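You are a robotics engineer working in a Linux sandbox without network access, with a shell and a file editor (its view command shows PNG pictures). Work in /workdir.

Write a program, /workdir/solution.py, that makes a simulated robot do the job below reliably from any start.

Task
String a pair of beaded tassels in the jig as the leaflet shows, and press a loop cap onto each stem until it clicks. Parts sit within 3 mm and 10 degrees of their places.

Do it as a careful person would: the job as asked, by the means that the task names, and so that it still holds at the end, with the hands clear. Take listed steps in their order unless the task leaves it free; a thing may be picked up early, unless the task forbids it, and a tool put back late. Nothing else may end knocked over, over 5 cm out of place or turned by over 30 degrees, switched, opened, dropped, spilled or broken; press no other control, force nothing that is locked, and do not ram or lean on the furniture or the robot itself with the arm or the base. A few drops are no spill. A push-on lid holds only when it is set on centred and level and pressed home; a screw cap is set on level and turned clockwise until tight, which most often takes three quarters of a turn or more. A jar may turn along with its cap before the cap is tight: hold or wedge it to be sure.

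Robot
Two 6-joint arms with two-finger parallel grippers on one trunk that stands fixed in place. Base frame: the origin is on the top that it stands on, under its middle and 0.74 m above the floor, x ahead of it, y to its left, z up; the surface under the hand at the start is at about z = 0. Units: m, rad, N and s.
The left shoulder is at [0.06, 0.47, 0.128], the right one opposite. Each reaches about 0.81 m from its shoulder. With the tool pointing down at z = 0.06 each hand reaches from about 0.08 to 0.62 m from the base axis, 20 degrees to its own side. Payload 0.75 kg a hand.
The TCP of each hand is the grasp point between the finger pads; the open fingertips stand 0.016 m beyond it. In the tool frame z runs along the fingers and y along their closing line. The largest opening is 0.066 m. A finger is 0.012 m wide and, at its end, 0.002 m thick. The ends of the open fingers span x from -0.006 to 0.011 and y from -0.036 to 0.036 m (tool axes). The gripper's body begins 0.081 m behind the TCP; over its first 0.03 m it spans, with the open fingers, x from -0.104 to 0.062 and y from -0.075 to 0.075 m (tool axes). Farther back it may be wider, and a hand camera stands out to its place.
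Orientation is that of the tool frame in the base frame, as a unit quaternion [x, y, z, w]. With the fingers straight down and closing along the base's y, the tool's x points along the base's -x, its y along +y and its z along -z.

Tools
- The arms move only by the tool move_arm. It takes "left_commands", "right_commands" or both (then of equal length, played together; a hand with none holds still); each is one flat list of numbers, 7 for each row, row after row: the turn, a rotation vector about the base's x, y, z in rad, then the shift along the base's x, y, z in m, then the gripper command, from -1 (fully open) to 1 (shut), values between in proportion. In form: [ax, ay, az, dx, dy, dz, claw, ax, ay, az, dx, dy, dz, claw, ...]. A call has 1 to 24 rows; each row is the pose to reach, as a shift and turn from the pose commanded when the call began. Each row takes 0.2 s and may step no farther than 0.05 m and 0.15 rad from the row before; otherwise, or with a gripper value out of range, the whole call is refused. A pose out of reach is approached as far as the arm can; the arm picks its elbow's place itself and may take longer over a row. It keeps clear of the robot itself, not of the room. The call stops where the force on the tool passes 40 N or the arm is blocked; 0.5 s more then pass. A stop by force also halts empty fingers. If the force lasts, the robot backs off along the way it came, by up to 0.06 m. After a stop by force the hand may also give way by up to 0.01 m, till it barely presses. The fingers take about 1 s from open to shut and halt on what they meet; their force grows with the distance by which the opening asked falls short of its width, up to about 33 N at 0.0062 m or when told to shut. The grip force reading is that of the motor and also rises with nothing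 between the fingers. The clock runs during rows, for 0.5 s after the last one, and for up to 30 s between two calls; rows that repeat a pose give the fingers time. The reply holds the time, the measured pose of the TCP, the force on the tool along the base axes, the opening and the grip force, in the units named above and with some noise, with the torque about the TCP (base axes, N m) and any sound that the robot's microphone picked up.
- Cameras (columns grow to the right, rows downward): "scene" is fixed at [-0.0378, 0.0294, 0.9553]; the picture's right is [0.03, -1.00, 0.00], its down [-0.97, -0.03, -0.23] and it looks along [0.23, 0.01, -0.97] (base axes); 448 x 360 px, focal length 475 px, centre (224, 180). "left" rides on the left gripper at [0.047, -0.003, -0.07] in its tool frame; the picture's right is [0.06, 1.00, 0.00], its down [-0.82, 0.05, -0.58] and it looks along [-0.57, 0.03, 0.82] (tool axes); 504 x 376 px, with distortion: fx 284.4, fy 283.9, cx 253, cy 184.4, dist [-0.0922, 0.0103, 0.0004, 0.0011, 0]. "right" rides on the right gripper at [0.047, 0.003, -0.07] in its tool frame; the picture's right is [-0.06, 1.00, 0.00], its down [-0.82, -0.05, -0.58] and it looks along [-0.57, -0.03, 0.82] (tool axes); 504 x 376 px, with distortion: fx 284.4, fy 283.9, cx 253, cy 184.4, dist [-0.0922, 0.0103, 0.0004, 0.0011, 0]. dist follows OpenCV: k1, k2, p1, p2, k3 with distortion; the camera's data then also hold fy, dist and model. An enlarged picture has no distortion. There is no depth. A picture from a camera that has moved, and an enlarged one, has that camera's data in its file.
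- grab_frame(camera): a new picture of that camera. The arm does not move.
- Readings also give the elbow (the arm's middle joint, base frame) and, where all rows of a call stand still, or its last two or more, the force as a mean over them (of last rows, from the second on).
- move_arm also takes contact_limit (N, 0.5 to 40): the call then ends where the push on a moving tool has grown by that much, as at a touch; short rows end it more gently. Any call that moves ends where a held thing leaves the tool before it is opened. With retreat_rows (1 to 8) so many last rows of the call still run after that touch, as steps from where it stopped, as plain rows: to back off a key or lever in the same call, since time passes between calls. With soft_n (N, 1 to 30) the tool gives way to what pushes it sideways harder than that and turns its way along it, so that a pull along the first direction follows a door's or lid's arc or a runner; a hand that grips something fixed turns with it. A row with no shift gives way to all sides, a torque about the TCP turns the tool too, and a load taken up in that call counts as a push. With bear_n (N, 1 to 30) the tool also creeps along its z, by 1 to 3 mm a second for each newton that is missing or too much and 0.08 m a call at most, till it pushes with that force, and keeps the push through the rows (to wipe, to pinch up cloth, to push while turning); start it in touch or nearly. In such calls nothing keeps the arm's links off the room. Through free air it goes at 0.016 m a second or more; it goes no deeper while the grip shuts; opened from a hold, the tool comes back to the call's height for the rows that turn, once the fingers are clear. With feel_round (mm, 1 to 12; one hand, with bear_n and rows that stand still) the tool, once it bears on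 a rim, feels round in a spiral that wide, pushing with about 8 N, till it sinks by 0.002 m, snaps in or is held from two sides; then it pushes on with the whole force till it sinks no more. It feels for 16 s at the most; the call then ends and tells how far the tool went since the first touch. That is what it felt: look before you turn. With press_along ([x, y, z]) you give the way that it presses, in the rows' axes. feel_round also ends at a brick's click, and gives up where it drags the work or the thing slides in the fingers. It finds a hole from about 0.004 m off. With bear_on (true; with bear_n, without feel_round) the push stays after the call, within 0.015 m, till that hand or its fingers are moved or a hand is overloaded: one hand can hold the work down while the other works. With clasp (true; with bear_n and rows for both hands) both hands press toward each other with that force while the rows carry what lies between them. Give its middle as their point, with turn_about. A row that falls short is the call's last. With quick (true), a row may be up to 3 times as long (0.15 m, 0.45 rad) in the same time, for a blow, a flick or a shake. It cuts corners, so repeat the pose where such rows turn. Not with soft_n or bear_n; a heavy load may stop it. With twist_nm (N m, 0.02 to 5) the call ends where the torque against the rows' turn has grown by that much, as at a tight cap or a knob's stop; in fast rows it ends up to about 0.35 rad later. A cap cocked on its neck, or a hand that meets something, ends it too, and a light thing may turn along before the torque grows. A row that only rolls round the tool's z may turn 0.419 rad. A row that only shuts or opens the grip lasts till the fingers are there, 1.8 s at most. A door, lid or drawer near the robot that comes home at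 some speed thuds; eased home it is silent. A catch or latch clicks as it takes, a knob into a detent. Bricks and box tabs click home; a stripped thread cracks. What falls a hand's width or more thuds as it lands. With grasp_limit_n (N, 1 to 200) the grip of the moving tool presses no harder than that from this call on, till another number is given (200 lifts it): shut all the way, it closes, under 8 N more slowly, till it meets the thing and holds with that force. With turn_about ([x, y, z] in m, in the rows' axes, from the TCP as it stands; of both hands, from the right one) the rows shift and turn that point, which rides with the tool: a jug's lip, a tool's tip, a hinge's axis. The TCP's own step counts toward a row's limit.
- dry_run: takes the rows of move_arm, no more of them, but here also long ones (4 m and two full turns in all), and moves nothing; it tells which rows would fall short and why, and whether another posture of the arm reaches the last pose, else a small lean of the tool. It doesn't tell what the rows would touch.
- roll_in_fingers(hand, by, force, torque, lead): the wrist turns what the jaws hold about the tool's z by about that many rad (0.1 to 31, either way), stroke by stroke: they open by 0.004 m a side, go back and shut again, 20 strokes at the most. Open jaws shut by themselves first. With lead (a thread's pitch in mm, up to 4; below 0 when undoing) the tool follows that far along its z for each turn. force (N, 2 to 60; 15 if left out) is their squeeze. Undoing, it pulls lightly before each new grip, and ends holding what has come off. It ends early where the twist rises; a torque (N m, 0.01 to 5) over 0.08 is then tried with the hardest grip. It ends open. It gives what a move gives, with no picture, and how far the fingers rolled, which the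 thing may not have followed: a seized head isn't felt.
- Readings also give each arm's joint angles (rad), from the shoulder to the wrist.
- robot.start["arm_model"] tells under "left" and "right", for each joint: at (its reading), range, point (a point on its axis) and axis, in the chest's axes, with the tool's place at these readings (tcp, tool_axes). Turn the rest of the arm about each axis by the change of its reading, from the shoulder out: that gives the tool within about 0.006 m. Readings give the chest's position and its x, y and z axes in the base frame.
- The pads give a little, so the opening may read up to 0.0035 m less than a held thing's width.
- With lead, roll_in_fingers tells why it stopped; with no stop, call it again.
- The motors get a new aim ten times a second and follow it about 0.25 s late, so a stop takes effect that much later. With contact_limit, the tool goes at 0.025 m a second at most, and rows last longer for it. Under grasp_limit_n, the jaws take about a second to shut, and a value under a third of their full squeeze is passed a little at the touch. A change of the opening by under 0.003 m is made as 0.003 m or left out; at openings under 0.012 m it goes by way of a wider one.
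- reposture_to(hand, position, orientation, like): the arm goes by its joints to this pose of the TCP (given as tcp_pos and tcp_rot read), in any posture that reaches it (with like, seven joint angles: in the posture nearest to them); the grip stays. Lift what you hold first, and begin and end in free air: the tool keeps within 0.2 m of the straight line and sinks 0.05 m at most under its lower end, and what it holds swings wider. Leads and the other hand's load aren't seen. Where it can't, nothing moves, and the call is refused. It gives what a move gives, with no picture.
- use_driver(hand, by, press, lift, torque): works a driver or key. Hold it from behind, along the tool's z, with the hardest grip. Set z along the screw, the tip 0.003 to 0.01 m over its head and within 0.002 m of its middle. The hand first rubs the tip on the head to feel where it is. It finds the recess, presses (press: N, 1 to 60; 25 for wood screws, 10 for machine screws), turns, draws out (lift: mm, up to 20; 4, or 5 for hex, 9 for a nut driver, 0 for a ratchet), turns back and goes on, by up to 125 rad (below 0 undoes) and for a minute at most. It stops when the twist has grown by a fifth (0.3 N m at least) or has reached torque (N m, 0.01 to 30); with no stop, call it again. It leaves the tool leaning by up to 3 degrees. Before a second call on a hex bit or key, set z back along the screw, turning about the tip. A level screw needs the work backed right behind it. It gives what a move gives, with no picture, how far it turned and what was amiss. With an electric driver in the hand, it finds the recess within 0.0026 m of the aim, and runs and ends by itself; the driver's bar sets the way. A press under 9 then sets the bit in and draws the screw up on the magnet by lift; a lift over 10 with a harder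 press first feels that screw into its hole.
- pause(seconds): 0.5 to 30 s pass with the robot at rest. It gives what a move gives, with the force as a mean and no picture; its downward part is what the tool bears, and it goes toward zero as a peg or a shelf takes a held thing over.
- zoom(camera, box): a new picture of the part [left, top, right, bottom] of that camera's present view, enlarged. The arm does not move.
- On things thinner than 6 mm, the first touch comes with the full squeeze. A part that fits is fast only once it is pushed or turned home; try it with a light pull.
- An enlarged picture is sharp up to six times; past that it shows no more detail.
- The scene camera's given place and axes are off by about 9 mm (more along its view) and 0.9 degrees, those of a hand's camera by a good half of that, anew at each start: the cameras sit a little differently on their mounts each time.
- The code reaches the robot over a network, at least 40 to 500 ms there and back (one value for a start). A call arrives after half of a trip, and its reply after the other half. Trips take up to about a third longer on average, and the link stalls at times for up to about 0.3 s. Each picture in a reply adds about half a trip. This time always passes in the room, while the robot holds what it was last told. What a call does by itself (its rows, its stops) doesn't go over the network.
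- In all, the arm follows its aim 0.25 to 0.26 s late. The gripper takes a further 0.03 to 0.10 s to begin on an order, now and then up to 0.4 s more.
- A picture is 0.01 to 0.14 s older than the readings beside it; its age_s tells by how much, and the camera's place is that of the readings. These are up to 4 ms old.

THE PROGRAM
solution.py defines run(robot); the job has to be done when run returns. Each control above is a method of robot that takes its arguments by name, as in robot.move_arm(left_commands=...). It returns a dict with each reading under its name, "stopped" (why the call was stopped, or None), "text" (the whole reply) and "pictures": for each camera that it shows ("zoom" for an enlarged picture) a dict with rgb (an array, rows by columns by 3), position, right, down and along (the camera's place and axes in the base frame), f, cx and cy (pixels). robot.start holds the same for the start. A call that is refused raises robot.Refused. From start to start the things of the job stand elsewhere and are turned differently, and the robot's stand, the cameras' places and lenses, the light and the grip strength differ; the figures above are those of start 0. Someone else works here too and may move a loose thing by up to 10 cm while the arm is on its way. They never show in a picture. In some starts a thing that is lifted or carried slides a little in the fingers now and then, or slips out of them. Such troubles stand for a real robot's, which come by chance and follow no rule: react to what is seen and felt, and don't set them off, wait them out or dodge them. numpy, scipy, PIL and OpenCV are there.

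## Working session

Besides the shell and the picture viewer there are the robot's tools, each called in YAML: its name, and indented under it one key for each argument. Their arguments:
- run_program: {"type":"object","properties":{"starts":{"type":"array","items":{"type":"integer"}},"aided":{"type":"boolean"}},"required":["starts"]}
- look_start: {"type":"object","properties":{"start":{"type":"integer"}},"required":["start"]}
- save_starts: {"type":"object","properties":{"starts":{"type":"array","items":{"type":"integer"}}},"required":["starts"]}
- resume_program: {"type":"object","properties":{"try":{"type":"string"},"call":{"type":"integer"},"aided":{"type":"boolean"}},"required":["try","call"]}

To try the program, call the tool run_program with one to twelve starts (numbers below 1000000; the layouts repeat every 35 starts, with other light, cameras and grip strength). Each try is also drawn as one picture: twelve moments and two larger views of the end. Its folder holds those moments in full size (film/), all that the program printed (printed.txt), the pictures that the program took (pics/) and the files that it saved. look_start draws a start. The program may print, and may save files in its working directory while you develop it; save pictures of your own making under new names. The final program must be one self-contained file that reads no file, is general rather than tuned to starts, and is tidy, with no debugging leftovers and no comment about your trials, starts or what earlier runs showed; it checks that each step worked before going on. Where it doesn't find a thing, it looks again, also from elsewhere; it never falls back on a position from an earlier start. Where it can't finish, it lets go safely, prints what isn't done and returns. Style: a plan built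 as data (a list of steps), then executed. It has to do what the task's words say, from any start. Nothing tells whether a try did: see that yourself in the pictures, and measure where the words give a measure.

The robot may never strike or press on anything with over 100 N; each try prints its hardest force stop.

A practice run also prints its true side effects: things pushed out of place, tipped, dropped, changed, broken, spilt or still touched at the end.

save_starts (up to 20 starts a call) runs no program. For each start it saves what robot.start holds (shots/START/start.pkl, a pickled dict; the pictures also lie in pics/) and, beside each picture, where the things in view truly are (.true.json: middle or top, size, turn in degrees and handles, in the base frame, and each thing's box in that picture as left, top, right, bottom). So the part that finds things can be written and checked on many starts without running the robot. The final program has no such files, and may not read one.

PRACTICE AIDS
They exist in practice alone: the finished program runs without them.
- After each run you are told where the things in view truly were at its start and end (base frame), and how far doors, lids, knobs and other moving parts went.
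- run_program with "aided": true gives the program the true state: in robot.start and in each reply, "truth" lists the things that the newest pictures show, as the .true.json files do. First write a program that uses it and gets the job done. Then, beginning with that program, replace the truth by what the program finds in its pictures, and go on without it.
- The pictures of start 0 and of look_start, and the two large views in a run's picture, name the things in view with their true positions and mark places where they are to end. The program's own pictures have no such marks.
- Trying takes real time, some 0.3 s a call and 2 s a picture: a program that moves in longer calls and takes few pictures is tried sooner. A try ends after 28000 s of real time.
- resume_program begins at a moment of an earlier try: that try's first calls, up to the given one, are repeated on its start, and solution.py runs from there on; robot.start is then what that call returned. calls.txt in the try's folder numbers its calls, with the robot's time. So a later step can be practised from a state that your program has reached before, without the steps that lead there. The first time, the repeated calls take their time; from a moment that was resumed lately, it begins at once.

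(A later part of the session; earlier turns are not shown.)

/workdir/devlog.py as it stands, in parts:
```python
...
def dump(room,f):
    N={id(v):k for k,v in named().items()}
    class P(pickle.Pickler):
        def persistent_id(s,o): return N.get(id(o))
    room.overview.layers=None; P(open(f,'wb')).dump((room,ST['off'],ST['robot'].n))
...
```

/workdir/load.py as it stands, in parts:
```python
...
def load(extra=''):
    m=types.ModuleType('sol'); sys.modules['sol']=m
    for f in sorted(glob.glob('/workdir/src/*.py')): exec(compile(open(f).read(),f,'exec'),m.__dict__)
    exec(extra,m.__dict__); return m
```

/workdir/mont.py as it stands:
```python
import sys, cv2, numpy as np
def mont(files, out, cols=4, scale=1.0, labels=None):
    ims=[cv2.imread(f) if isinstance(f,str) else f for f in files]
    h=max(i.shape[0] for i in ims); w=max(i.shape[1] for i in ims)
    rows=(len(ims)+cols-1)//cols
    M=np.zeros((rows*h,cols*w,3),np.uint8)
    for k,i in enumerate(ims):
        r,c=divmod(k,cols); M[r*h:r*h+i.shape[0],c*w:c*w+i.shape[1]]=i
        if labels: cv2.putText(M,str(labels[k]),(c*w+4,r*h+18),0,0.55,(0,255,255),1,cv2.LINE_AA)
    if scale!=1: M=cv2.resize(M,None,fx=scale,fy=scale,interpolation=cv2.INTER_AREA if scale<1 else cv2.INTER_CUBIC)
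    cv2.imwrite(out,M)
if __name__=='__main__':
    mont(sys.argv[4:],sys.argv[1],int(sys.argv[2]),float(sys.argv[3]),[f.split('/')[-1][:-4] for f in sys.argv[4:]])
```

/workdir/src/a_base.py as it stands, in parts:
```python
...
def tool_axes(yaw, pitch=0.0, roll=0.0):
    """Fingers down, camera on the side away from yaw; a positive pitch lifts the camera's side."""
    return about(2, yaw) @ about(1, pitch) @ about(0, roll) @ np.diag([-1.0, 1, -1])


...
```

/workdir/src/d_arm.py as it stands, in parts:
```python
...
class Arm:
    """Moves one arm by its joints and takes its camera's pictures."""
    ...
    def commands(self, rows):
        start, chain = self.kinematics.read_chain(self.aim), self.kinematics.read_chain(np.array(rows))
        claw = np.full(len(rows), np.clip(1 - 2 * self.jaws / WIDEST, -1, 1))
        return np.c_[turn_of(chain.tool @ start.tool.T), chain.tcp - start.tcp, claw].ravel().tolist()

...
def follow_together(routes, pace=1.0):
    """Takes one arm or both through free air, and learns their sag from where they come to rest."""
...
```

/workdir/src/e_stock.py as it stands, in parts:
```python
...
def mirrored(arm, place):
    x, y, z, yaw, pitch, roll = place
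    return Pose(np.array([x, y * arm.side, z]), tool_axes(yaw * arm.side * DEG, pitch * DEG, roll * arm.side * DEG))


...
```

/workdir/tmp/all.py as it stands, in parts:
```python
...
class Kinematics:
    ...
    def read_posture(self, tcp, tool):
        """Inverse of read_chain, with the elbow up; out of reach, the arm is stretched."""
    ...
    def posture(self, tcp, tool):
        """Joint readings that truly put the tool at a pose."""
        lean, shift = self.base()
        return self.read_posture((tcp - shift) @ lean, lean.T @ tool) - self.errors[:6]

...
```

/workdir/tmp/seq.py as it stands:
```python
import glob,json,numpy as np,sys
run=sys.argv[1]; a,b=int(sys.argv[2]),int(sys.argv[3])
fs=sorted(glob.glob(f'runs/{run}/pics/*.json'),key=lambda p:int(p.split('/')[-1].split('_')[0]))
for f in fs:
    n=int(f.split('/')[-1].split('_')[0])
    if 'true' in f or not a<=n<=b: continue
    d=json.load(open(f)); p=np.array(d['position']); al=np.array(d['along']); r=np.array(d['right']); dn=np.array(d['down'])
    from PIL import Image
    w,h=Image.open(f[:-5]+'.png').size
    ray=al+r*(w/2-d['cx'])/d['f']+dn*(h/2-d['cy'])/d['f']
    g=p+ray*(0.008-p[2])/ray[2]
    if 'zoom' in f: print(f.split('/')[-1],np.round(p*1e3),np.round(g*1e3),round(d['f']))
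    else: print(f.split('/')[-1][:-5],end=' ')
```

```bash
cd /workdir && cat runs/044_start235/printed.txt | cut -c1-250; grep -v "move_arm$\|zoom$\|grab_frame$" runs/044_start235/calls.txt | head; python3 tmp/seq.py 044_start235 0 900 | awk 'NR>0' | cut -c1-80 | paste - - | head -90; ls runs/044_start235/film
```

```text
Trouble on the right stem: a move was halted (stopped in row 5 (right hand): the force on the tool passed its limit at 40 N (the readings are from after the stop); the commanded pose is now the measured one).
Trouble on the right stem: the loop cap does not lie in the fingers as it should.
Both tassels are strung and both caps have clicked.
000_left 000_scene 000_right 003_left 004_right 007_left 008_right 010_left 011_	108_zoom.json [354.  12. 261.] [273.  35.   8.] 1223
113_zoom.json [268.  66. 248.] [288.  19.   8.] 954	116_zoom.json [316.  35. 252.] [271.  23.   8.] 835
125_zoom.json [318.  36. 230.] [273.  22.   8.] 835	128_zoom.json [318.  36. 214.] [277.  24.   8.] 841
132_zoom.json [319.  38. 284.] [230.   8.   8.] 1255	135_right 138_right 141_left 147_left 152_left 160_zoom.json [332. 285. 281.] [2
164_zoom.json [284. -24. 270.] [222. -62.   8.] 1126	166_zoom.json [249. -25. 268.] [218. -55.   8.] 1026
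168_zoom.json [252. -64. 259.] [222. -46.   8.] 799	175_zoom.json [253. -66. 236.] [221. -47.   8.] 799
178_zoom.json [253. -65. 217.] [223. -47.   8.] 800	181_zoom.json [253. -67. 285.] [192. -17.   8.] 1179
186_zoom.json [  86. -198.   93.] [ 169. -185.    8.] 833	189_zoom.json [ 135. -158.  129.] [ 165. -187.    8.] 859
193_zoom.json [ 182. -186.  128.] [ 158. -186.    8.] 891	200_zoom.json [ 190. -188.  131.] [ 145. -183.    8.] 786
205_zoom.json [269. -68. 258.] [110.  11.   8.] 608	208_zoom.json [ 238. -111.  273.] [199.  86.   8.] 831
210_zoom.json [ 260. -103.  262.] [110. 146.   8.] 788	215_zoom.json [ 259. -102.  243.] [121. 122.   8.] 786
219_zoom.json [ 259. -103.  207.] [143.  86.   8.] 786	222_zoom.json [ 258. -102.  264.] [203. -14.   8.] 1191
225_zoom.json [250. 238. 124.] [231. 201.   8.] 823	232_zoom.json [249. 236. 129.] [219. 187.   8.] 739
234_zoom.json [295.  76. 270.] [285. -46.   8.] 671	238_zoom.json [320.  23. 276.] [233.  59.   8.] 664
240_zoom.json [320.  54. 275.] [214.   1.   8.] 745	243_zoom.json [322.  55. 258.] [222.   3.   8.] 745
247_zoom.json [321.  55. 222.] [235.  11.   8.] 745	250_zoom.json [320.  55. 281.] [276.  26.   8.] 1353
253_zoom.json [366. 237. 136.] [335. 215.   8.] 870	260_zoom.json [371. 230. 134.] [318. 206.   8.] 846
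264_zoom.json [321.  11. 277.] [239.  83.   8.] 673	268_zoom.json [381.  52. 279.] [138.   4.   8.] 1064
271_zoom.json [297.  86. 278.] [268. -71.   8.] 632	273_zoom.json [331.  40. 280.] [200.  20.   8.] 839
276_zoom.json [329.  43. 262.] [211.  24.   8.] 846	279_zoom.json [329.  44. 222.] [229.  29.   8.] 852
283_zoom.json [330.  44. 280.] [270.  27.   8.] 1320	289_zoom.json [213. -95. 121.] [ 171. -133.    8.] 897
294_zoom.json [222. -98. 117.] [ 148. -147.    8.] 886	300_zoom.json [287. -68. 267.] [91.  3.  8.] 785
304_zoom.json [237. -97. 275.] [207.  52.   8.] 743	306_zoom.json [268. -86. 277.] [111.  73.   8.] 886
310_zoom.json [267. -87. 255.] [121.  64.   8.] 886	313_zoom.json [266. -87. 220.] [140.  42.   8.] 886
317_zoom.json [266. -88. 269.] [199. -21.   8.] 1243	320_zoom.json [ 238. -257.  133.] [ 258. -211.    8.] 932
325_zoom.json [ 230. -251.  131.] [ 274. -193.    8.] 1058	327_zoom.json [260. -93. 268.] [152.  61.   8.] 645
330_zoom.json [180. -47. 275.] [310. -54.   8.] 623	333_zoom.json [211. -86. 277.] [265.  52.   8.] 1080
341_zoom.json [211. -87. 260.] [263.  45.   8.] 1092	344_zoom.json [210. -89. 224.] [255.  24.   8.] 1083
347_zoom.json [209. -88. 277.] [238. -15.   8.] 1500	352_zoom.json [352. 138. 122.] [320. 138.   8.] 790
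358_zoom.json [358. 135. 126.] [306. 140.   8.] 983	363_zoom.json [359.  17. 272.] [175.  63.   8.] 906
367_zoom.json [308.  -3. 270.] [268. 107.   8.] 613	370_zoom.json [327.  26. 275.] [215.  48.   8.] 992
375_zoom.json [328.  26. 257.] [224.  48.   8.] 992	378_zoom.json [328.  27. 220.] [239.  45.   8.] 992
381_zoom.json [328.  27. 280.] [270.  33.   8.] 1420	385_zoom.json [252. 286. 137.] [225. 264.   8.] 856
391_zoom.json [255. 285. 133.] [214. 259.   8.] 827	394_zoom.json [364.  16. 277.] [167.  68.   8.] 946
398_zoom.json [307.  -7. 277.] [269. 111.   8.] 651	401_zoom.json [324.  33. 283.] [218.  44.   8.] 834
405_zoom.json [326.  30. 262.] [224.  43.   8.] 833	408_zoom.json [325.  32. 226.] [239.  44.   8.] 838
411_zoom.json [325.  33. 283.] [265.  32.   8.] 1179	415_zoom.json [ 224. -325.  129.] [ 271. -284.    8.] 945
424_zoom.json [ 222. -306.  132.] [ 291. -279.    8.] 871	427_zoom.json [170. -35. 276.] [329. -76.   8.] 733
430_zoom.json [ 232. -106.  278.] [217.  73.   8.] 715	432_zoom.json [190. -74. 279.] [324.  31.   8.] 871
436_zoom.json [192. -74. 260.] [312.  22.   8.] 867	439_zoom.json [193. -75. 224.] [296.   7.   8.] 871
442_zoom.json [193. -74. 278.] [257. -22.   8.] 1142	447_zoom.json [ 294. -180.  128.] [ 334. -150.    8.] 897
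452_zoom.json [ 290. -185.  128.] [ 349. -143.    8.] 1084	455_zoom.json [166. -42. 275.] [337. -63.   8.] 704
458_zoom.json [ 248. -102.  277.] [185.  68.   8.] 704	460_zoom.json [196. -80. 277.] [294.  41.   8.] 1083
464_zoom.json [198. -82. 257.] [289.  30.   8.] 1092	467_zoom.json [198. -82. 242.] [283.  22.   8.] 1080
470_zoom.json [198. -82. 277.] [261.  -3.   8.] 1245	475_zoom.json [ 75. 217.  86.] [155. 205.   8.] 719
478_zoom.json [111. 158. 112.] [150. 196.   8.] 825	481_zoom.json [ 75. 208.  95.] [143. 203.   8.] 756
489_zoom.json [ 76. 209.  92.] [182. 203.   8.] 994	492_zoom.json [286. 119. 266.] [ 344. -174.    8.] 744
495_zoom.json [296.  50. 288.] [301. -10.   8.] 754	497_zoom.json [309.  83. 277.] [ 281. -123.    8.] 1003
500_zoom.json [309.  81. 255.] [ 279. -106.    8.] 1003	503_zoom.json [308.  82. 238.] [280. -93.   8.] 1003
506_zoom.json [308.  82. 288.] [290. -40.   8.] 1358	510_zoom.json [ 79. 258. 122.] [ 94. 225.   8.] 858
517_zoom.json [ 82. 253. 128.] [ 99. 215.   8.] 1084	520_zoom.json [224.   1. 271.] [389.  60.   8.] 879
524_zoom.json [242.  67. 300.] [341. -57.   8.] 804	526_zoom.json [250.  16. 285.] [341.  30.   8.] 1109
531_zoom.json [252.  15. 266.] [335.  29.   8.] 1109	533_zoom.json [252.  15. 258.] [333.  29.   8.] 1107
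536_zoom.json [252.  16. 288.] [317.  22.   8.] 1238	539_zoom.json [ 165. -327.  131.] [ 213. -300.    8.] 930
543_left 544_right 546_left 547_right 549_left 551_right 553_left 554_right 556_	589_zoom.json [ 228. -399.  124.] [ 199. -335.    8.] 1136
592_zoom.json [275. -42. 276.] [124. -55.   8.] 781	595_zoom.json [ 242. -126.  290.] [197.  81.   8.] 916
597_zoom.json [264. -73. 278.] [122.  21.   8.] 1151	603_zoom.json [266. -75. 258.] [130.  14.   8.] 1151
605_zoom.json [266. -75. 248.] [136.  11.   8.] 1151	608_zoom.json [266. -74. 276.] [161.  -8.   8.] 1259
614_zoom.json [ 220. -162.  134.] [204. -90.   8.] 1041	618_zoom.json [ 145. -136.  129.] [ 208. -101.    8.] 988
621_zoom.json [ 248. -163.  100.] [205. -91.   8.] 921	631_zoom.json [ 248. -160.  100.] [205. -92.   8.] 898
633_zoom.json [ 177. -116.  147.] [207. -94.   8.] 979	635_zoom.json [ 212. -160.  106.] [209. -90.   8.] 924
646_zoom.json [ 218. -158.  107.] [209. -90.   8.] 920	654_zoom.json [ 245. -143.  106.] [178. -59.   8.] 742
666_zoom.json [ 195. -100.  114.] [ 135. -126.    8.] 843	670_zoom.json [ 211. -162.  136.] [ 145. -120.    8.] 1041
673_zoom.json [ 208. -111.  109.] [ 145. -123.    8.] 854	678_zoom.json [ 207. -110.  111.] [ 116. -128.    8.] 727
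682_zoom.json [204. -76. 263.] [284.  -2.   8.] 655	685_zoom.json [ 205. -157.  254.] [291. 188.   8.] 822
687_zoom.json [176. -94. 248.] [402.  68.   8.] 727	690_zoom.json [179. -93. 235.] [384.  57.   8.] 720
693_zoom.json [181. -92. 265.] [325.  21.   8.] 955	694_zoom.json [181. -92. 265.] [325.  21.   8.] 955
698_zoom.json [196. -69. 306.] [276. -13.   8.] 804	708_zoom.json [199. -77. 303.] [272.  -2.   8.] 1069
711_zoom.json [211. 127. 115.] [167. 133.   8.] 793	713_zoom.json [193. 193. 114.] [160. 135.   8.] 856
716_zoom.json [ 74. 113.  80.] [159. 126.   8.] 712	723_zoom.json [ 78. 114.  80.] [205. 131.   8.] 683
726_zoom.json [314. 168. 244.] [ 273. -443.    8.] 971	728_zoom.json [381. 159. 243.] [  24. -439.    8.] 1163
731_zoom.json [332.  99. 248.] [ 155. -303.    8.] 665	735_zoom.json [333.  99. 231.] [ 173. -268.    8.] 664
739_zoom.json [334.  98. 266.] [ 223. -131.    8.] 930	740_zoom.json [334.  98. 266.] [ 223. -131.    8.] 930
743_zoom.json [260.  -2. 305.] [321.  47.   8.] 768	754_zoom.json [266.  -5. 299.] [318.  53.   8.] 982
00_0s.png
01_27s.png
02_97s.png
03_156s.png
04_193s.png
05_279s.png
06_355s.png
07_494s.png
08_613s.png
09_756s.png
10_1062s.png
11_1141s.png
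```

```bash
cd /workdir && P=runs/044_start235/pics; ls $P | awk -F_ '$1>=100 && $1<=166' | grep png | tr '\n' ' '; python3 mont.py tmp/m.png 5 0.62 $P/135_right.png $P/138_right.png $P/141_left.png $P/147_left.png $P/152_left.png $P/160_zoom.png $P/614_zoom.png $P/618_zoom.png $P/621_zoom.png $P/631_zoom.png $P/633_zoom.png $P/635_zoom.png $P/646_zoom.png $P/654_zoom.png $P/666_zoom.png $P/670_zoom.png $P/673_zoom.png $P/678_zoom.png $P/682_zoom.png $P/687_zoom.png; awk '$1>=545 && $1<=625' runs/044_start235/calls.txt | tr '\n' ';'
```

```text
106_zoom.png 108_zoom.png 113_zoom.png 116_zoom.png 125_zoom.png 128_zoom.png 132_zoom.png 135_right.png 138_right.png 141_left.png 147_left.png 152_left.png 160_zoom.png 164_zoom.png 166_zoom.png 545 868.3 s zoom;546 872.0 s move_arm;547 873.4 s move_arm;548 873.6 s zoom;549 875.2 s move_arm;550 876.7 s move_arm;551 876.8 s zoom;552 878.8 s move_arm;553 878.9 s zoom;554 880.8 s move_arm;555 881.8 s move_arm;556 883.0 s move_arm;557 884.3 s move_arm;558 885.9 s move_arm;559 886.0 s zoom;560 887.9 s move_arm;561 888.0 s zoom;562 889.7 s move_arm;563 891.0 s move_arm;564 891.1 s zoom;565 893.6 s move_arm;566 895.2 s move_arm;567 896.7 s move_arm;568 898.1 s move_arm;569 899.3 s move_arm;570 899.5 s zoom;571 908.3 s move_arm;572 909.9 s move_arm;573 910.0 s zoom;574 920.0 s move_arm;575 922.0 s move_arm;576 922.1 s zoom;577 925.1 s move_arm;578 927.0 s move_arm;579 928.0 s move_arm;580 929.2 s move_arm;581 930.3 s move_arm;582 931.3 s move_arm;583 932.7 s move_arm;584 934.5 s move_arm;585 935.6 s move_arm;586 935.8 s zoom;587 940.7 s move_arm;588 940.9 s zoom;589 949.0 s move_arm;590 949.1 s zoom;591 953.1 s move_arm;592 954.1 s move_arm;593 955.7 s move_arm;594 956.5 s move_arm;595 957.3 s move_arm;596 960.0 s move_arm;597 963.9 s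 move_arm;598 965.2 s move_arm;599 966.2 s move_arm;600 966.3 s zoom;601 973.4 s move_arm;602 975.5 s move_arm;603 976.5 s move_arm;604 978.1 s move_arm;605 979.3 s move_arm;606 980.3 s move_arm;607 981.8 s move_arm;608 981.9 s zoom;609 983.6 s move_arm;610 986.4 s move_arm;611 990.5 s move_arm;612 991.8 s move_arm;613 993.4 s move_arm;614 994.5 s move_arm;615 995.7 s move_arm;616 996.7 s move_arm;617 998.1 s move_arm;618 1001.1 s move_arm;619 1002.6 s move_arm;620 1002.7 s zoom;621 1007.5 s move_arm;622 1008.7 s move_arm;623 1008.8 s zoom;624 1015.1 s move_arm;625 1016.7 s move_arm;
```

View /workdir/tmp/m.png

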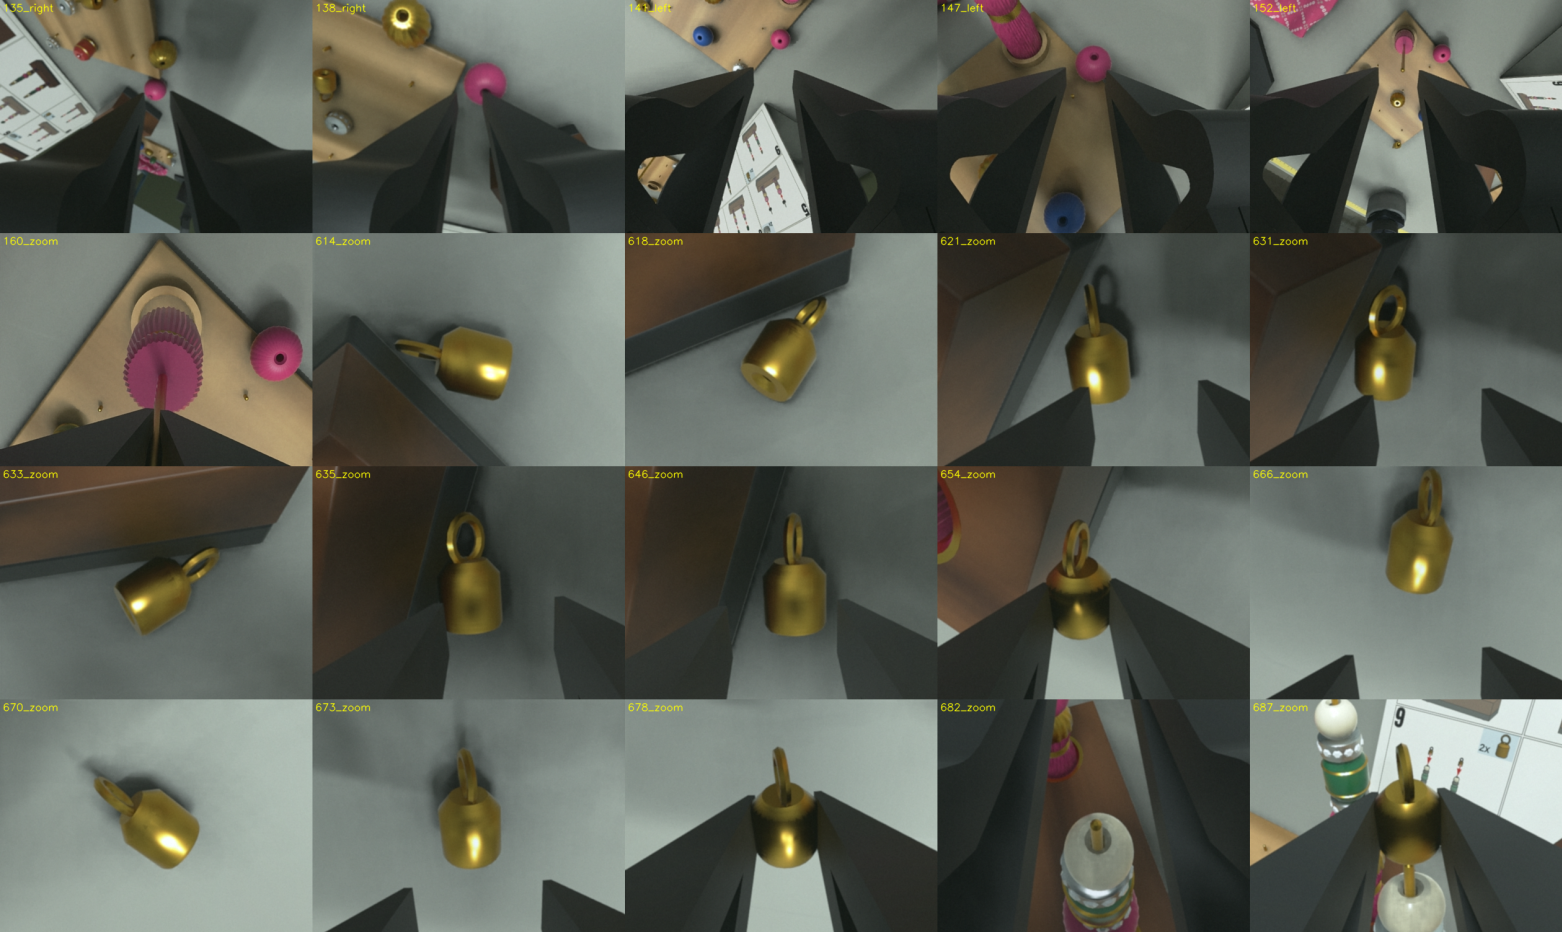

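```bash
cd /workdir && cat mk.sh build.sh load.py; cat src/b_kin.py; ls
```

```text
cat > /workdir/solution.py <<F
import sys; sys.path.insert(0,'/workdir'); sys.dont_write_bytecode=True
import rec, $1
def run(robot): $1.main(rec.Rec(robot))
F
cd /workdir; cat src/*.py | grep -v '# dev$' > solution.py
python3 -c "import ast;ast.parse(open('/workdir/solution.py').read())" && echo built $(wc -l < solution.py) lines; grep -n "DEV" solution.py
awk 'length>120{print FILENAME": "FNR": "length}' solution.py
import glob,sys,types
def load(extra=''):
    m=types.ModuleType('sol'); sys.modules['sol']=m
    for f in sorted(glob.glob('/workdir/src/*.py')): exec(compile(open(f).read(),f,'exec'),m.__dict__)
    exec(extra,m.__dict__); return m


# ---------------------------------------------------------------- arm model

JOINTS = [0, 1, 3, 4, 5, 6]
# Errors of an arm's readings: joint zeros, base turn and shift, camera turn and shift.
ERROR_SPREAD = np.repeat([0.01, 0.04, 0.008, 0.005, 0.007, 0.004], 3)
Chain = namedtuple("Chain", "tcp tool elbow wrist axes")


class Kinematics:
    """One arm: where its motors say it is, and where that truly is."""

    def __init__(self, start, hand):
        model = start["arm_model"][hand]
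        points = np.array(model["point"])[JOINTS] + start["chest position"]
        tcp = np.add(model["tcp"], start["chest position"])
        tool = Rotation.from_matrix(np.array(model["tool_axes"]).T).as_matrix()
        self.limits = np.array(model["range"])[JOINTS]
        self.shoulder = points[1]
        forward, bone = unit(np.cross(model["axis"][1], UP)), points[2] - points[1]
        self.upper_arm = np.array([bone @ forward, 0, bone[2]]) @ about(1, model["at"][1])
        self.forearm, self.hand = norm(points[4] - points[2]), norm(tcp - points[4])
        position, axes = camera_pose(start["pictures"][hand])
        self.mount = (position - tcp) @ tool, tool.T @ axes
        self.errors = np.zeros(len(ERROR_SPREAD))

    def read_chain(self, q):
        """The arm as its motors tell it, for one posture or a stack of them."""
        links = [about(2, -q[..., 0])]
        for i, (axis, sense) in enumerate([(1, 1), (1, 1), (2, -1), (1, 1), (2, -1)], 1):
            links.append(links[-1] @ about(axis, sense * q[..., i]))
        elbow = self.shoulder + links[1] @ self.upper_arm
        wrist = elbow + links[2][..., 2] * self.forearm
        axes = [-links[0][..., 2], links[1][..., 1], links[2][..., 1],
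                -links[3][..., 2], links[4][..., 1], -links[5][..., 2]]
        return Chain(wrist + links[5][..., 2] * self.hand, links[5], elbow, wrist, np.stack(axes, -2))

    def read_posture(self, tcp, tool):
        """Inverse of read_chain, with the elbow up; out of reach, the arm is stretched."""
        x, y, z = np.moveaxis(tcp - tool[..., 2] * self.hand - self.shoulder, -1, 0)
        out, upper = np.hypot(x, y), norm(self.upper_arm)
        crook = np.arctan2(self.upper_arm[0], self.upper_arm[2])
        cosine = (out ** 2 + z ** 2 - upper ** 2 - self.forearm ** 2) / (2 * upper * self.forearm)
        bend = np.arccos(np.clip(cosine, -1, 1))
        rise = np.arctan2(out, z) - np.arctan2(self.forearm * np.sin(bend), upper + self.forearm * np.cos(bend))
        m = about(1, -rise - bend) @ about(2, -np.arctan2(y, x)) @ tool
        return np.stack([-np.arctan2(y, x), rise - crook, bend + crook,
                         -np.arctan2(m[..., 1, 2], m[..., 0, 2]), np.arccos(np.clip(m[..., 2, 2], -1, 1)),
                         -np.arctan2(m[..., 2, 1], -m[..., 2, 0])], -1)

    def base(self):
        lean = turn(self.errors[6:9])
        return lean, self.shoulder + self.errors[9:12] - lean @ self.shoulder

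    def chain(self, q):
        """The arm as it truly is."""
        (lean, shift), read = self.base(), self.read_chain(q + self.errors[:6])
        tcp, elbow, wrist = (point @ lean.T + shift for point in (read.tcp, read.elbow, read.wrist))
        return Chain(tcp, lean @ read.tool, elbow, wrist, read.axes @ lean.T)

    def posture(self, tcp, tool):
        """Joint readings that truly put the tool at a pose."""
        lean, shift = self.base()
        return self.read_posture((tcp - shift) @ lean, lean.T @ tool) - self.errors[:6]

    def carry(self, rotation, shift):
        """Expresses the arm in another frame."""
        lean = rotation @ self.base()[0]
        self.errors[9:12] = rotation @ (self.shoulder + self.errors[9:12]) + shift - self.shoulder
        self.errors[6:9] = turn_of(lean)

    def camera_in_tool(self):
        return self.mount[0] + self.errors[15:18], turn(self.errors[12:15]) @ self.mount[1]

    def camera_twists(self, q):
        """Turn and shift of the camera for a unit of each error."""
        chain, none, each = self.chain(q), np.zeros((3, 3)), np.eye(3)
        position = chain.tcp + chain.tool @ self.camera_in_tool()[0]
        pivots = np.array([self.shoulder] * 2 + [chain.elbow] + [chain.wrist] * 3)
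        return np.vstack([np.c_[chain.axes, np.cross(chain.axes, position - pivots)],
                          np.c_[each, np.cross(each, position - self.shoulder)], np.c_[none, each],
                          np.c_[chain.tool.T, none], np.c_[none, chain.tool.T]])


# ---------------------------------------------------------------- pictures

# Corners of a finger in the tool's axes, y counted outward from half the opening; the tip first.
FINGER = np.array([(8.7, 0, 15.3), (-1, 0, 16), (8.7, 1.7, 15.3), (-1, 1.7, 16), (-29, 6, -50), (22, 5, -40),
                   (-26, 26, -42), (19, 23, -32), (30, 6, -50), (30, 28, -50), (-29, 28, -55)]) * MM


def finger_points(corners, side, opening):
    return (corners + Y * opening / 2) * [1, side, 1]


def camera_pose(picture):
    axes = np.c_[picture["right"], picture["down"], picture["along"]]
    return np.array(picture["position"], float), Rotation.from_matrix(axes).as_matrix()


def sample(image, pixels):
    """Bilinear values at rows of pixels; zero outside."""
    return cv2.remap(image, pixels.astype(np.float32), None, cv2.INTER_LINEAR)


class View:
    """A picture of a hand's camera, free of distortion, with the camera's true pose."""

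    def __init__(self, picture, kinematics, opening):
        self.kinematics, self.opening = kinematics, opening
        self.rgb, self.f = np.ascontiguousarray(picture["rgb"]), float(picture["f"])
        self.centre = np.array([picture["cx"], picture["cy"]]) - 0.5
        if picture.get("dist") is not None:
            lens = self.lens()
            lens[1, 1] = picture.get("fy", self.f)
            maps = cv2.initUndistortRectifyMap(lens, np.array(picture["dist"], float), None, self.lens(),
                                               self.rgb.shape[1::-1], cv2.CV_32FC1)
            self.rgb = cv2.remap(self.rgb, *maps, cv2.INTER_CUBIC, borderMode=cv2.BORDER_REPLICATE)
        position, axes = camera_pose(picture)
        tool = axes @ kinematics.mount[1].T
        self.q = kinematics.read_posture(position - tool @ kinematics.mount[0], tool)
        self.place()

    def place(self):
        self.tcp, self.tool = self.kinematics.chain(self.q)[:2]
        position, axes = self.kinematics.camera_in_tool()
        self.position, self.axes = self.tcp + self.tool @ position, self.tool @ axes

    def in_tool(self):
        """The same view with the tool's axes as its frame."""
        view = copy.copy(self)
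        view.tcp, view.tool = np.zeros(3), np.eye(3)
        view.position, view.axes = self.kinematics.camera_in_tool()
        return view

    def lens(self):
        return np.array([[self.f, 0, self.centre[0]], [0, self.f, self.centre[1]], [0, 0, 1]])

    def depth(self, points):
        return (points - self.position) @ self.axes[:, 2]

    def pixels(self, points):
        local = (points - self.position) @ self.axes
        return self.centre + self.f * local[..., :2] / np.maximum(local[..., 2:], MM)

    def rays(self, pixels):
        flat = (np.asarray(pixels, float) - self.centre) / self.f
        return unit(np.concatenate([flat, np.ones_like(flat[..., :1])], -1) @ self.axes.T)

    def shift_rates(self, points):
        """Pixels that each point moves for a unit of shift along x, y and z."""
        local = (points - self.position) @ self.axes
        rates = self.axes.T[:2] - local[:, :2, None] / local[:, 2:, None] * self.axes[:, 2]
        return rates * self.f / local[:, 2:, None]

    def free(self, margin):
        """1 where no finger hides the picture."""
        mask = np.ones(self.rgb.shape[:2], np.uint8)
        for side in (-1, 1):
            corners = self.pixels(self.tcp + finger_points(FINGER, side, self.opening) @ self.tool.T)
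            hull = cv2.convexHull(np.round(corners).astype(np.int32))
            cv2.fillConvexPoly(mask, hull, 0)
            cv2.polylines(mask, [hull], True, 0, 1 + int(2 * margin * self.f / 0.09))
        return mask

    def shows(self, points, margin=2 * MM):
        return sample(self.free(margin), self.pixels(np.reshape(points, (1, -1, 3))))[0] > 0
__pycache__
an.py
an2.py
an3.py
build.sh
calls.py
dev.py
devlog.py
ed.py
exp1.py
exp2.py
exp3.py
exp4.py
exp5.py
exp7.py
exp8.py
exp9.py
full.py
kin.py
load.py
mk.sh
mk_near.py
mont.py
near.py
old
opt_survey.py
pics
plot_lay.py
rec.py
rep.py
res.py
runs
seg.sh
sfm.py
shots
show.sh
solution.py
src
start0
sv.py
t_bell.py
t_big.py
t_cal.py
t_col.py
t_det.py
t_err.py
t_fing.py
t_fit.py
t_fr.py
t_fr2.py
t_grip.py
t_ht.py
t_k.py
t_mc.py
t_moved.py
t_near.py
t_ov.py
t_plan.py
t_rep.py
t_rod.py
t_scene.py
t_shape.py
t_shots.py
t_st.py
t_tas.py
t_tip.py
t_touch.py
t_x.py
tab.py
tas.py
tmp
viz.py
vw.py
```

```bash
cd /workdir && cat rec.py | head -50; sed -n 30,83p src/a_base.py; cat > probe.py <<'EOF'
import load, numpy as np, pickle, os
S=load.load("def DEV(*a): pass")
def main(robot):
    robot=getattr(robot,'robot',robot)
    rng=np.random.default_rng(int(abs(robot.start['left_tcp_pos'][0])*1e6+abs(robot.start['left_contact_force'][0])*100))
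    arms=[S.Arm(robot,h) for h in S.HANDS]
    S.follow_together({a:[a.kinematics.posture(*S.mirrored(a,p))] for a,p in zip(arms,[S.READY,S.PARKED])})
    arm=arms[0]; k=arm.kinematics; out=[]
    print(k.limits, k.shoulder, k.upper_arm, k.forearm, k.hand)
    while len(out)<450:
        r,az,z=rng.uniform(0.11,0.25),rng.uniform(-115,10)*S.DEG,rng.uniform(0.015,0.07)
        tcp=np.r_[k.shoulder[:2]+r*np.array([np.cos(az),np.sin(az)]),z]
        axes=S.tool_axes(rng.uniform(-np.pi,np.pi),rng.uniform(-54,50)*S.DEG,rng.normal()*8*S.DEG)
        q=k.read_posture(tcp,axes)
        if (q<k.limits[:,0]+0.03).any() or (q>k.limits[:,1]-0.03).any() or q[4]<0.25 or abs(q[3])>1.5: continue
        out_dir=np.r_[np.cos(az),np.sin(az),0]
        hi=k.read_posture(tcp+S.UP*0.1+0.1*out_dir,axes)
        if np.abs(hi-q).max()>1.2: continue
        rows=list(np.linspace(arm.aim,hi,13)[1:])+list(np.linspace(hi,q,9)[1:])
        try: rep=robot.dry_run(left_commands=arm.commands(rows))
        except robot.Refused as e: rep={'text':'REFUSED '+str(e)}
        out.append((q,np.array(rows),rep['text']))
        if len(out)<8: print(rep if len(out)<3 else rep['text'])
    pickle.dump((k.__dict__,out),open('probe.pkl','wb'))
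EOF
cat > solution.py <<'EOF'
import sys; sys.path.insert(0,'/workdir'); sys.dont_write_bytecode=True
import probe
def run(robot): probe.main(robot)
EOF
```

```text
"""development only: records calls for replay"""
import pickle,cv2,numpy as np,time
def pack(r):
    r=dict(r)
    if 'pictures' in r: r['pictures']={k:{**v,'rgb':cv2.imencode('.png',v['rgb'],[cv2.IMWRITE_PNG_COMPRESSION,1])[1]} for k,v in r['pictures'].items()}
    return r
def unpack(r):
    r=dict(r)
    if 'pictures' in r: r['pictures']={k:{**v,'rgb':cv2.imdecode(v['rgb'],1)} for k,v in r['pictures'].items()}
    return r
class Rec:
    def __init__(s,robot):
        s._r=robot; s.start=robot.start; s.Refused=robot.Refused; s.f=open('log.pkl','wb'); s.n=0; s.clock=0; s.truth={}; s.put(('start',{},pack(robot.start)))
    def put(s,x): pickle.dump(x,s.f); s.f.flush()
    def __getattr__(s,name):
        def call(**kw):
            try: r=getattr(s._r,name)(**kw)
            except s.Refused as e:
                s.put((name,kw,{'refused':str(e)})); raise
            s.n+=1; s.clock=r.get('clock',s.clock); s.last=r; s.put((name,kw,pack(r))); return r
        return call
def read(run):
    out=[]; f=open(run+'/log.pkl','rb')
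    while True:
        try: out.append(pickle.load(f))
        except Exception: return out
class End(BaseException): pass
class Replay:
    class Refused(Exception): pass
    def __init__(s,run): s.L=read(run); s.start=unpack(s.L[0][2]); s.i=0; s.n=0; s.clock=0
    def __getattr__(s,name):
        def call(**kw):
            s.i+=1
            if s.i>=len(s.L) or s.L[s.i][0]!=name: raise End(f'replay ends at {s.i}: {name}')
            r=s.L[s.i][2]
            if 'refused' in r: raise s.Refused(r['refused'])
            s.n+=1; s.clock=r.get('clock',s.clock); s.last=r; return unpack(r)
        return call

# ---------------------------------------------------------------- geometry

def norm(v):
    return np.sqrt(np.sum(np.square(v), axis=-1))


def unit(v):
    return np.asarray(v) / np.maximum(norm(v), 1e-12)[..., None]


def turn(vector):
    """Rotation matrix of a rotation vector, or a stack of them."""
    vector = np.asarray(vector, float)
    return Rotation.from_rotvec(vector.reshape(-1, 3)).as_matrix().reshape(vector.shape + (3,))


def turn_of(matrix):
    """Rotation vector of a rotation matrix."""
    return Rotation.from_matrix(matrix).as_rotvec()


def about(axis, angle):
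    """Rotation matrices about the base's x (0), y (1) or z (2)."""
    i, j = (axis + 1) % 3, (axis + 2) % 3
    matrix = np.zeros(np.shape(angle) + (3, 3))
    matrix[..., axis, axis] = 1
    matrix[..., i, i] = matrix[..., j, j] = np.cos(angle)
    matrix[..., j, i] = np.sin(angle)
    matrix[..., i, j] = -matrix[..., j, i]
    return matrix


def swing(start, end):
    """The least rotation that takes one direction to another."""
    return turn(unit(np.cross(start, end) + 1e-9 * X) * angle_between(start, end)[..., None])


def angle_between(a, b):
    return np.arccos(np.clip(np.sum(unit(a) * unit(b), axis=-1), -1, 1))


def heading(angle):
    return np.stack([np.cos(angle), np.sin(angle), np.zeros_like(angle)], -1)


def tool_axes(yaw, pitch=0.0, roll=0.0):
    """Fingers down, camera on the side away from yaw; a positive pitch lifts the camera's side."""
    return about(2, yaw) @ about(1, pitch) @ about(0, roll) @ np.diag([-1.0, 1, -1])


def grid(*ranges):
    """Every combination of the values, one a row."""
    return np.stack(np.meshgrid(*ranges, indexing="ij"), -1).reshape(-1, len(ranges))
```

run_program:
  starts: [1,2,3]
  aided: true

```text
start 1: the program crashed; ended at 0 s after 0 calls; force stops 0; side effects: none; picture: runs/046_start1/film.png
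truly, at the start (base frame, m): tassel jig middle [0.235, 0.021, 0.021], turned 56.0 degrees; pink tassel middle [0.309, 0.311, 0.09], turned 90.0 degrees; brass bell cap middle [0.253, 0.311, 0.016], turned 90.0 degrees; pink silk ball middle [0.325, 0.267, 0.02], turned 60.0 degrees; green drum bead middle [0.272, 0.147, 0.011], turned 76.0 degrees; stone spacer middle [0.343, 0.173, 0.008], turned -79.0 degrees; pink tassel middle [0.309, -0.231, 0.09], turned 90.0 degrees; brass bell cap middle [0.229, -0.266, 0.013], turned -156.0 degrees; pink silk ball middle [0.197, -0.175, 0.02], turned 90.0 degrees; stone spacer middle [0.197, -0.119, 0.013], turned 90.0 degrees; green drum bead middle [0.353, -0.102, 0.01], turned 89.0 degrees; stone spacer middle [0.179, -0.245, 0.013], turned 117.0 degrees; pearl bead middle [0.146, -0.129, 0.008], turned 13.0 degrees; brass loop cap middle [0.214, 0.178, 0.015], turned 69.0 degrees; brass loop cap middle [0.253, -0.175, 0.02], turned 90.0 degrees; blue silk ball middle [0.253, 0.199, 0.02], turned 90.0 degrees
truly, at the end (base frame, m): tassel jig middle [0.235, 0.021, 0.021], turned 56.0 degrees; pink tassel middle [0.309, 0.311, 0.09], turned 90.0 degrees; brass bell cap middle [0.253, 0.311, 0.016], turned 90.0 degrees; pink silk ball middle [0.325, 0.267, 0.02], turned 60.0 degrees; green drum bead middle [0.272, 0.147, 0.011], turned 76.0 degrees; stone spacer middle [0.343, 0.173, 0.008], turned -79.0 degrees; pink tassel middle [0.309, -0.231, 0.09], turned 90.0 degrees; brass bell cap middle [0.229, -0.266, 0.013], turned -156.0 degrees; pink silk ball middle [0.197, -0.175, 0.02], turned 90.0 degrees; stone spacer middle [0.197, -0.119, 0.013], turned 90.0 degrees; green drum bead middle [0.353, -0.102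, 0.01], turned 89.0 degrees; stone spacer middle [0.179, -0.245, 0.013], turned 117.0 degrees; pearl bead middle [0.146, -0.129, 0.008], turned 13.0 degrees; brass loop cap middle [0.214, 0.178, 0.015], turned 69.0 degrees; brass loop cap middle [0.253, -0.175, 0.02], turned 90.0 degrees; blue silk ball middle [0.253, 0.199, 0.02], turned 90.0 degrees
Traceback (most recent call last):
  File "solution.py", line 3, in run
    def run(robot): probe.main(robot)
                    ~~~~~~~~~~^^^^^^^
  File "/workdir/probe.py", line 5, in main
    rng=np.random.default_rng(int(abs(robot.start['left_tcp_pos'][0])*1e6+abs(robot.start['left_contact_force'][0])*100))
                                      ^^^^^^^^^^^
AttributeError: 'function' object has no attribute 'start'

start 2: the program crashed; ended at 0 s after 0 calls; force stops 0; side effects: none; picture: runs/046_start2/film.png
truly, at the start (base frame, m): tassel jig middle [0.247, -0.012, 0.021], turned -180.0 degrees; pink tassel middle [0.359, 0.261, 0.09], turned 90.0 degrees; brass bell cap middle [0.303, 0.261, 0.016], turned 90.0 degrees; pink silk ball middle [0.359, 0.205, 0.02], turned 90.0 degrees; stone spacer middle [0.18, 0.253, 0.005], turned 1.0 degrees; green drum bead middle [0.231, 0.097, 0.01], turned -1.0 degrees; stone spacer middle [0.361, 0.164, 0.013], turned -74.0 degrees; pearl bead middle [0.25, 0.246, 0.015], turned -4.0 degrees; pink tassel middle [0.359, -0.281, 0.09], turned 90.0 degrees; brass bell cap middle [0.303, -0.281, 0.016], turned 90.0 degrees; pink silk ball middle [0.343, -0.212, 0.02], turned 172.0 degrees; stone spacer middle [0.242, -0.127, 0.005], turned 135.0 degrees; green drum bead middle [0.232, -0.305, 0.019], turned 10.0 degrees; stone spacer middle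 [0.213, -0.185, 0.008], turned 8.0 degrees; pearl bead middle [0.308, -0.316, 0.007], turned -17.0 degrees; brass loop cap middle [0.234, 0.176, 0.015], turned 42.0 degrees
truly, at the end (base frame, m): tassel jig middle [0.247, -0.012, 0.021], turned -180.0 degrees; pink tassel middle [0.359, 0.261, 0.09], turned 90.0 degrees; brass bell cap middle [0.303, 0.261, 0.016], turned 90.0 degrees; pink silk ball middle [0.359, 0.205, 0.02], turned 90.0 degrees; stone spacer middle [0.18, 0.253, 0.005], turned 1.0 degrees; green drum bead middle [0.231, 0.097, 0.01], turned -1.0 degrees; stone spacer middle [0.361, 0.164, 0.013], turned -74.0 degrees; pearl bead middle [0.25, 0.246, 0.015], turned -4.0 degrees; pink tassel middle [0.359, -0.281, 0.09], turned 90.0 degrees; brass bell cap middle [0.303, -0.281, 0.016], turned 90.0 degrees; pink silk ball middle [0.343, -0.212, 0.02], turned 172.0 degrees; stone spacer middle [0.242, -0.127, 0.005], turned 135.0 degrees; green drum bead middle [0.232, -0.305, 0.019], turned 10.0 degrees; stone spacer middle [0.213, -0.185, 0.008], turned 8.0 degrees; pearl bead middle [0.308, -0.316, 0.007], turned -17.0 degrees; brass loop cap middle [0.234, 0.176, 0.015], turned 42.0 degrees
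Traceback (most recent call last):
  File "solution.py", line 3, in run
    def run(robot): probe.main(robot)
                    ~~~~~~~~~~^^^^^^^
  File "/workdir/probe.py", line 5, in main
    rng=np.random.default_rng(int(abs(robot.start['left_tcp_pos'][0])*1e6+abs(robot.start['left_contact_force'][0])*100))
                                      ^^^^^^^^^^^
AttributeError: 'function' object has no attribute 'start'

start 3: the program crashed; ended at 0 s after 0 calls; force stops 0; side effects: none; picture: runs/046_start3/film.png
truly, at the start (base frame, m): tassel jig middle [0.23, -0.002, 0.021], turned 164.0 degrees; pink tassel middle [0.309, 0.211, 0.09], turned 90.0 degrees; brass bell cap middle [0.276, 0.161, 0.016], turned -79.0 degrees; pink silk ball middle [0.333, 0.171, 0.02], turned -174.0 degrees; stone spacer middle [0.233, 0.186, 0.013], turned 120.0 degrees; green drum bead middle [0.175, 0.143, 0.019], turned 129.0 degrees; stone spacer middle [0.346, 0.229, 0.005], turned -82.0 degrees; pearl bead middle [0.085, 0.159, 0.007], turned -75.0 degrees; pink tassel middle [0.309, -0.331, 0.09], turned 90.0 degrees; brass bell cap middle [0.163, -0.211, 0.013], turned -132.0 degrees; pink silk ball middle [0.179, -0.313, 0.02], turned -50.0 degrees; stone spacer middle [0.24, -0.262, 0.013], turned -98.0 degrees; green drum bead middle [0.309, -0.275, 0.019], turned 90.0 degrees; stone spacer middle [0.341, -0.227, 0.009], turned 146.0 degrees; pearl bead middle [0.357, -0.189, 0.008], turned 122.0 degrees; brass loop cap middle [0.234, 0.147, 0.015], turned 96.0 degrees
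truly, at the end (base frame, m): tassel jig middle [0.23, -0.002, 0.021], turned 164.0 degrees; pink tassel middle [0.309, 0.211, 0.09], turned 90.0 degrees; brass bell cap middle [0.276, 0.161, 0.016], turned -79.0 degrees; pink silk ball middle [0.333, 0.171, 0.02], turned -174.0 degrees; stone spacer middle [0.233, 0.186, 0.013], turned 120.0 degrees; green drum bead middle [0.175, 0.143, 0.019], turned 129.0 degrees; stone spacer middle [0.346, 0.229, 0.005], turned -82.0 degrees; pearl bead middle [0.085, 0.159, 0.007], turned -75.0 degrees; pink tassel middle [0.309, -0.331, 0.09], turned 90.0 degrees; brass bell cap middle [0.163, -0.211, 0.013], turned -132.0 degrees; pink silk ball middle [0.179, -0.313, 0.02], turned -50.0 degrees; stone spacer middle [0.24, -0.262, 0.013], turned -98.0 degrees; green drum bead middle [0.309, -0.275, 0.019], turned 90.0 degrees; stone spacer middle [0.341, -0.227, 0.009], turned 146.0 degrees; pearl bead middle [0.357, -0.189, 0.008], turned 122.0 degrees; brass loop cap middle [0.234, 0.147, 0.015], turned 96.0 degrees
Traceback (most recent call last):
  File "solution.py", line 3, in run
    def run(robot): probe.main(robot)
                    ~~~~~~~~~~^^^^^^^
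  File "/workdir/probe.py", line 5, in main
    rng=np.random.default_rng(int(abs(robot.start['left_tcp_pos'][0])*1e6+abs(robot.start['left_contact_force'][0])*100))
                                      ^^^^^^^^^^^
AttributeError: 'function' object has no attribute 'start'
```

```bash
cd /workdir && sh build.sh
```

```text
built 2142 lines
```

```bash
cd /workdir && sed -i "/getattr(robot,'robot'/d" probe.py && cat > solution.py <<'EOF'
import sys; sys.path.insert(0,'/workdir'); sys.dont_write_bytecode=True
import probe
def run(robot): probe.main(robot)
EOF
```

```text
(no output)
```

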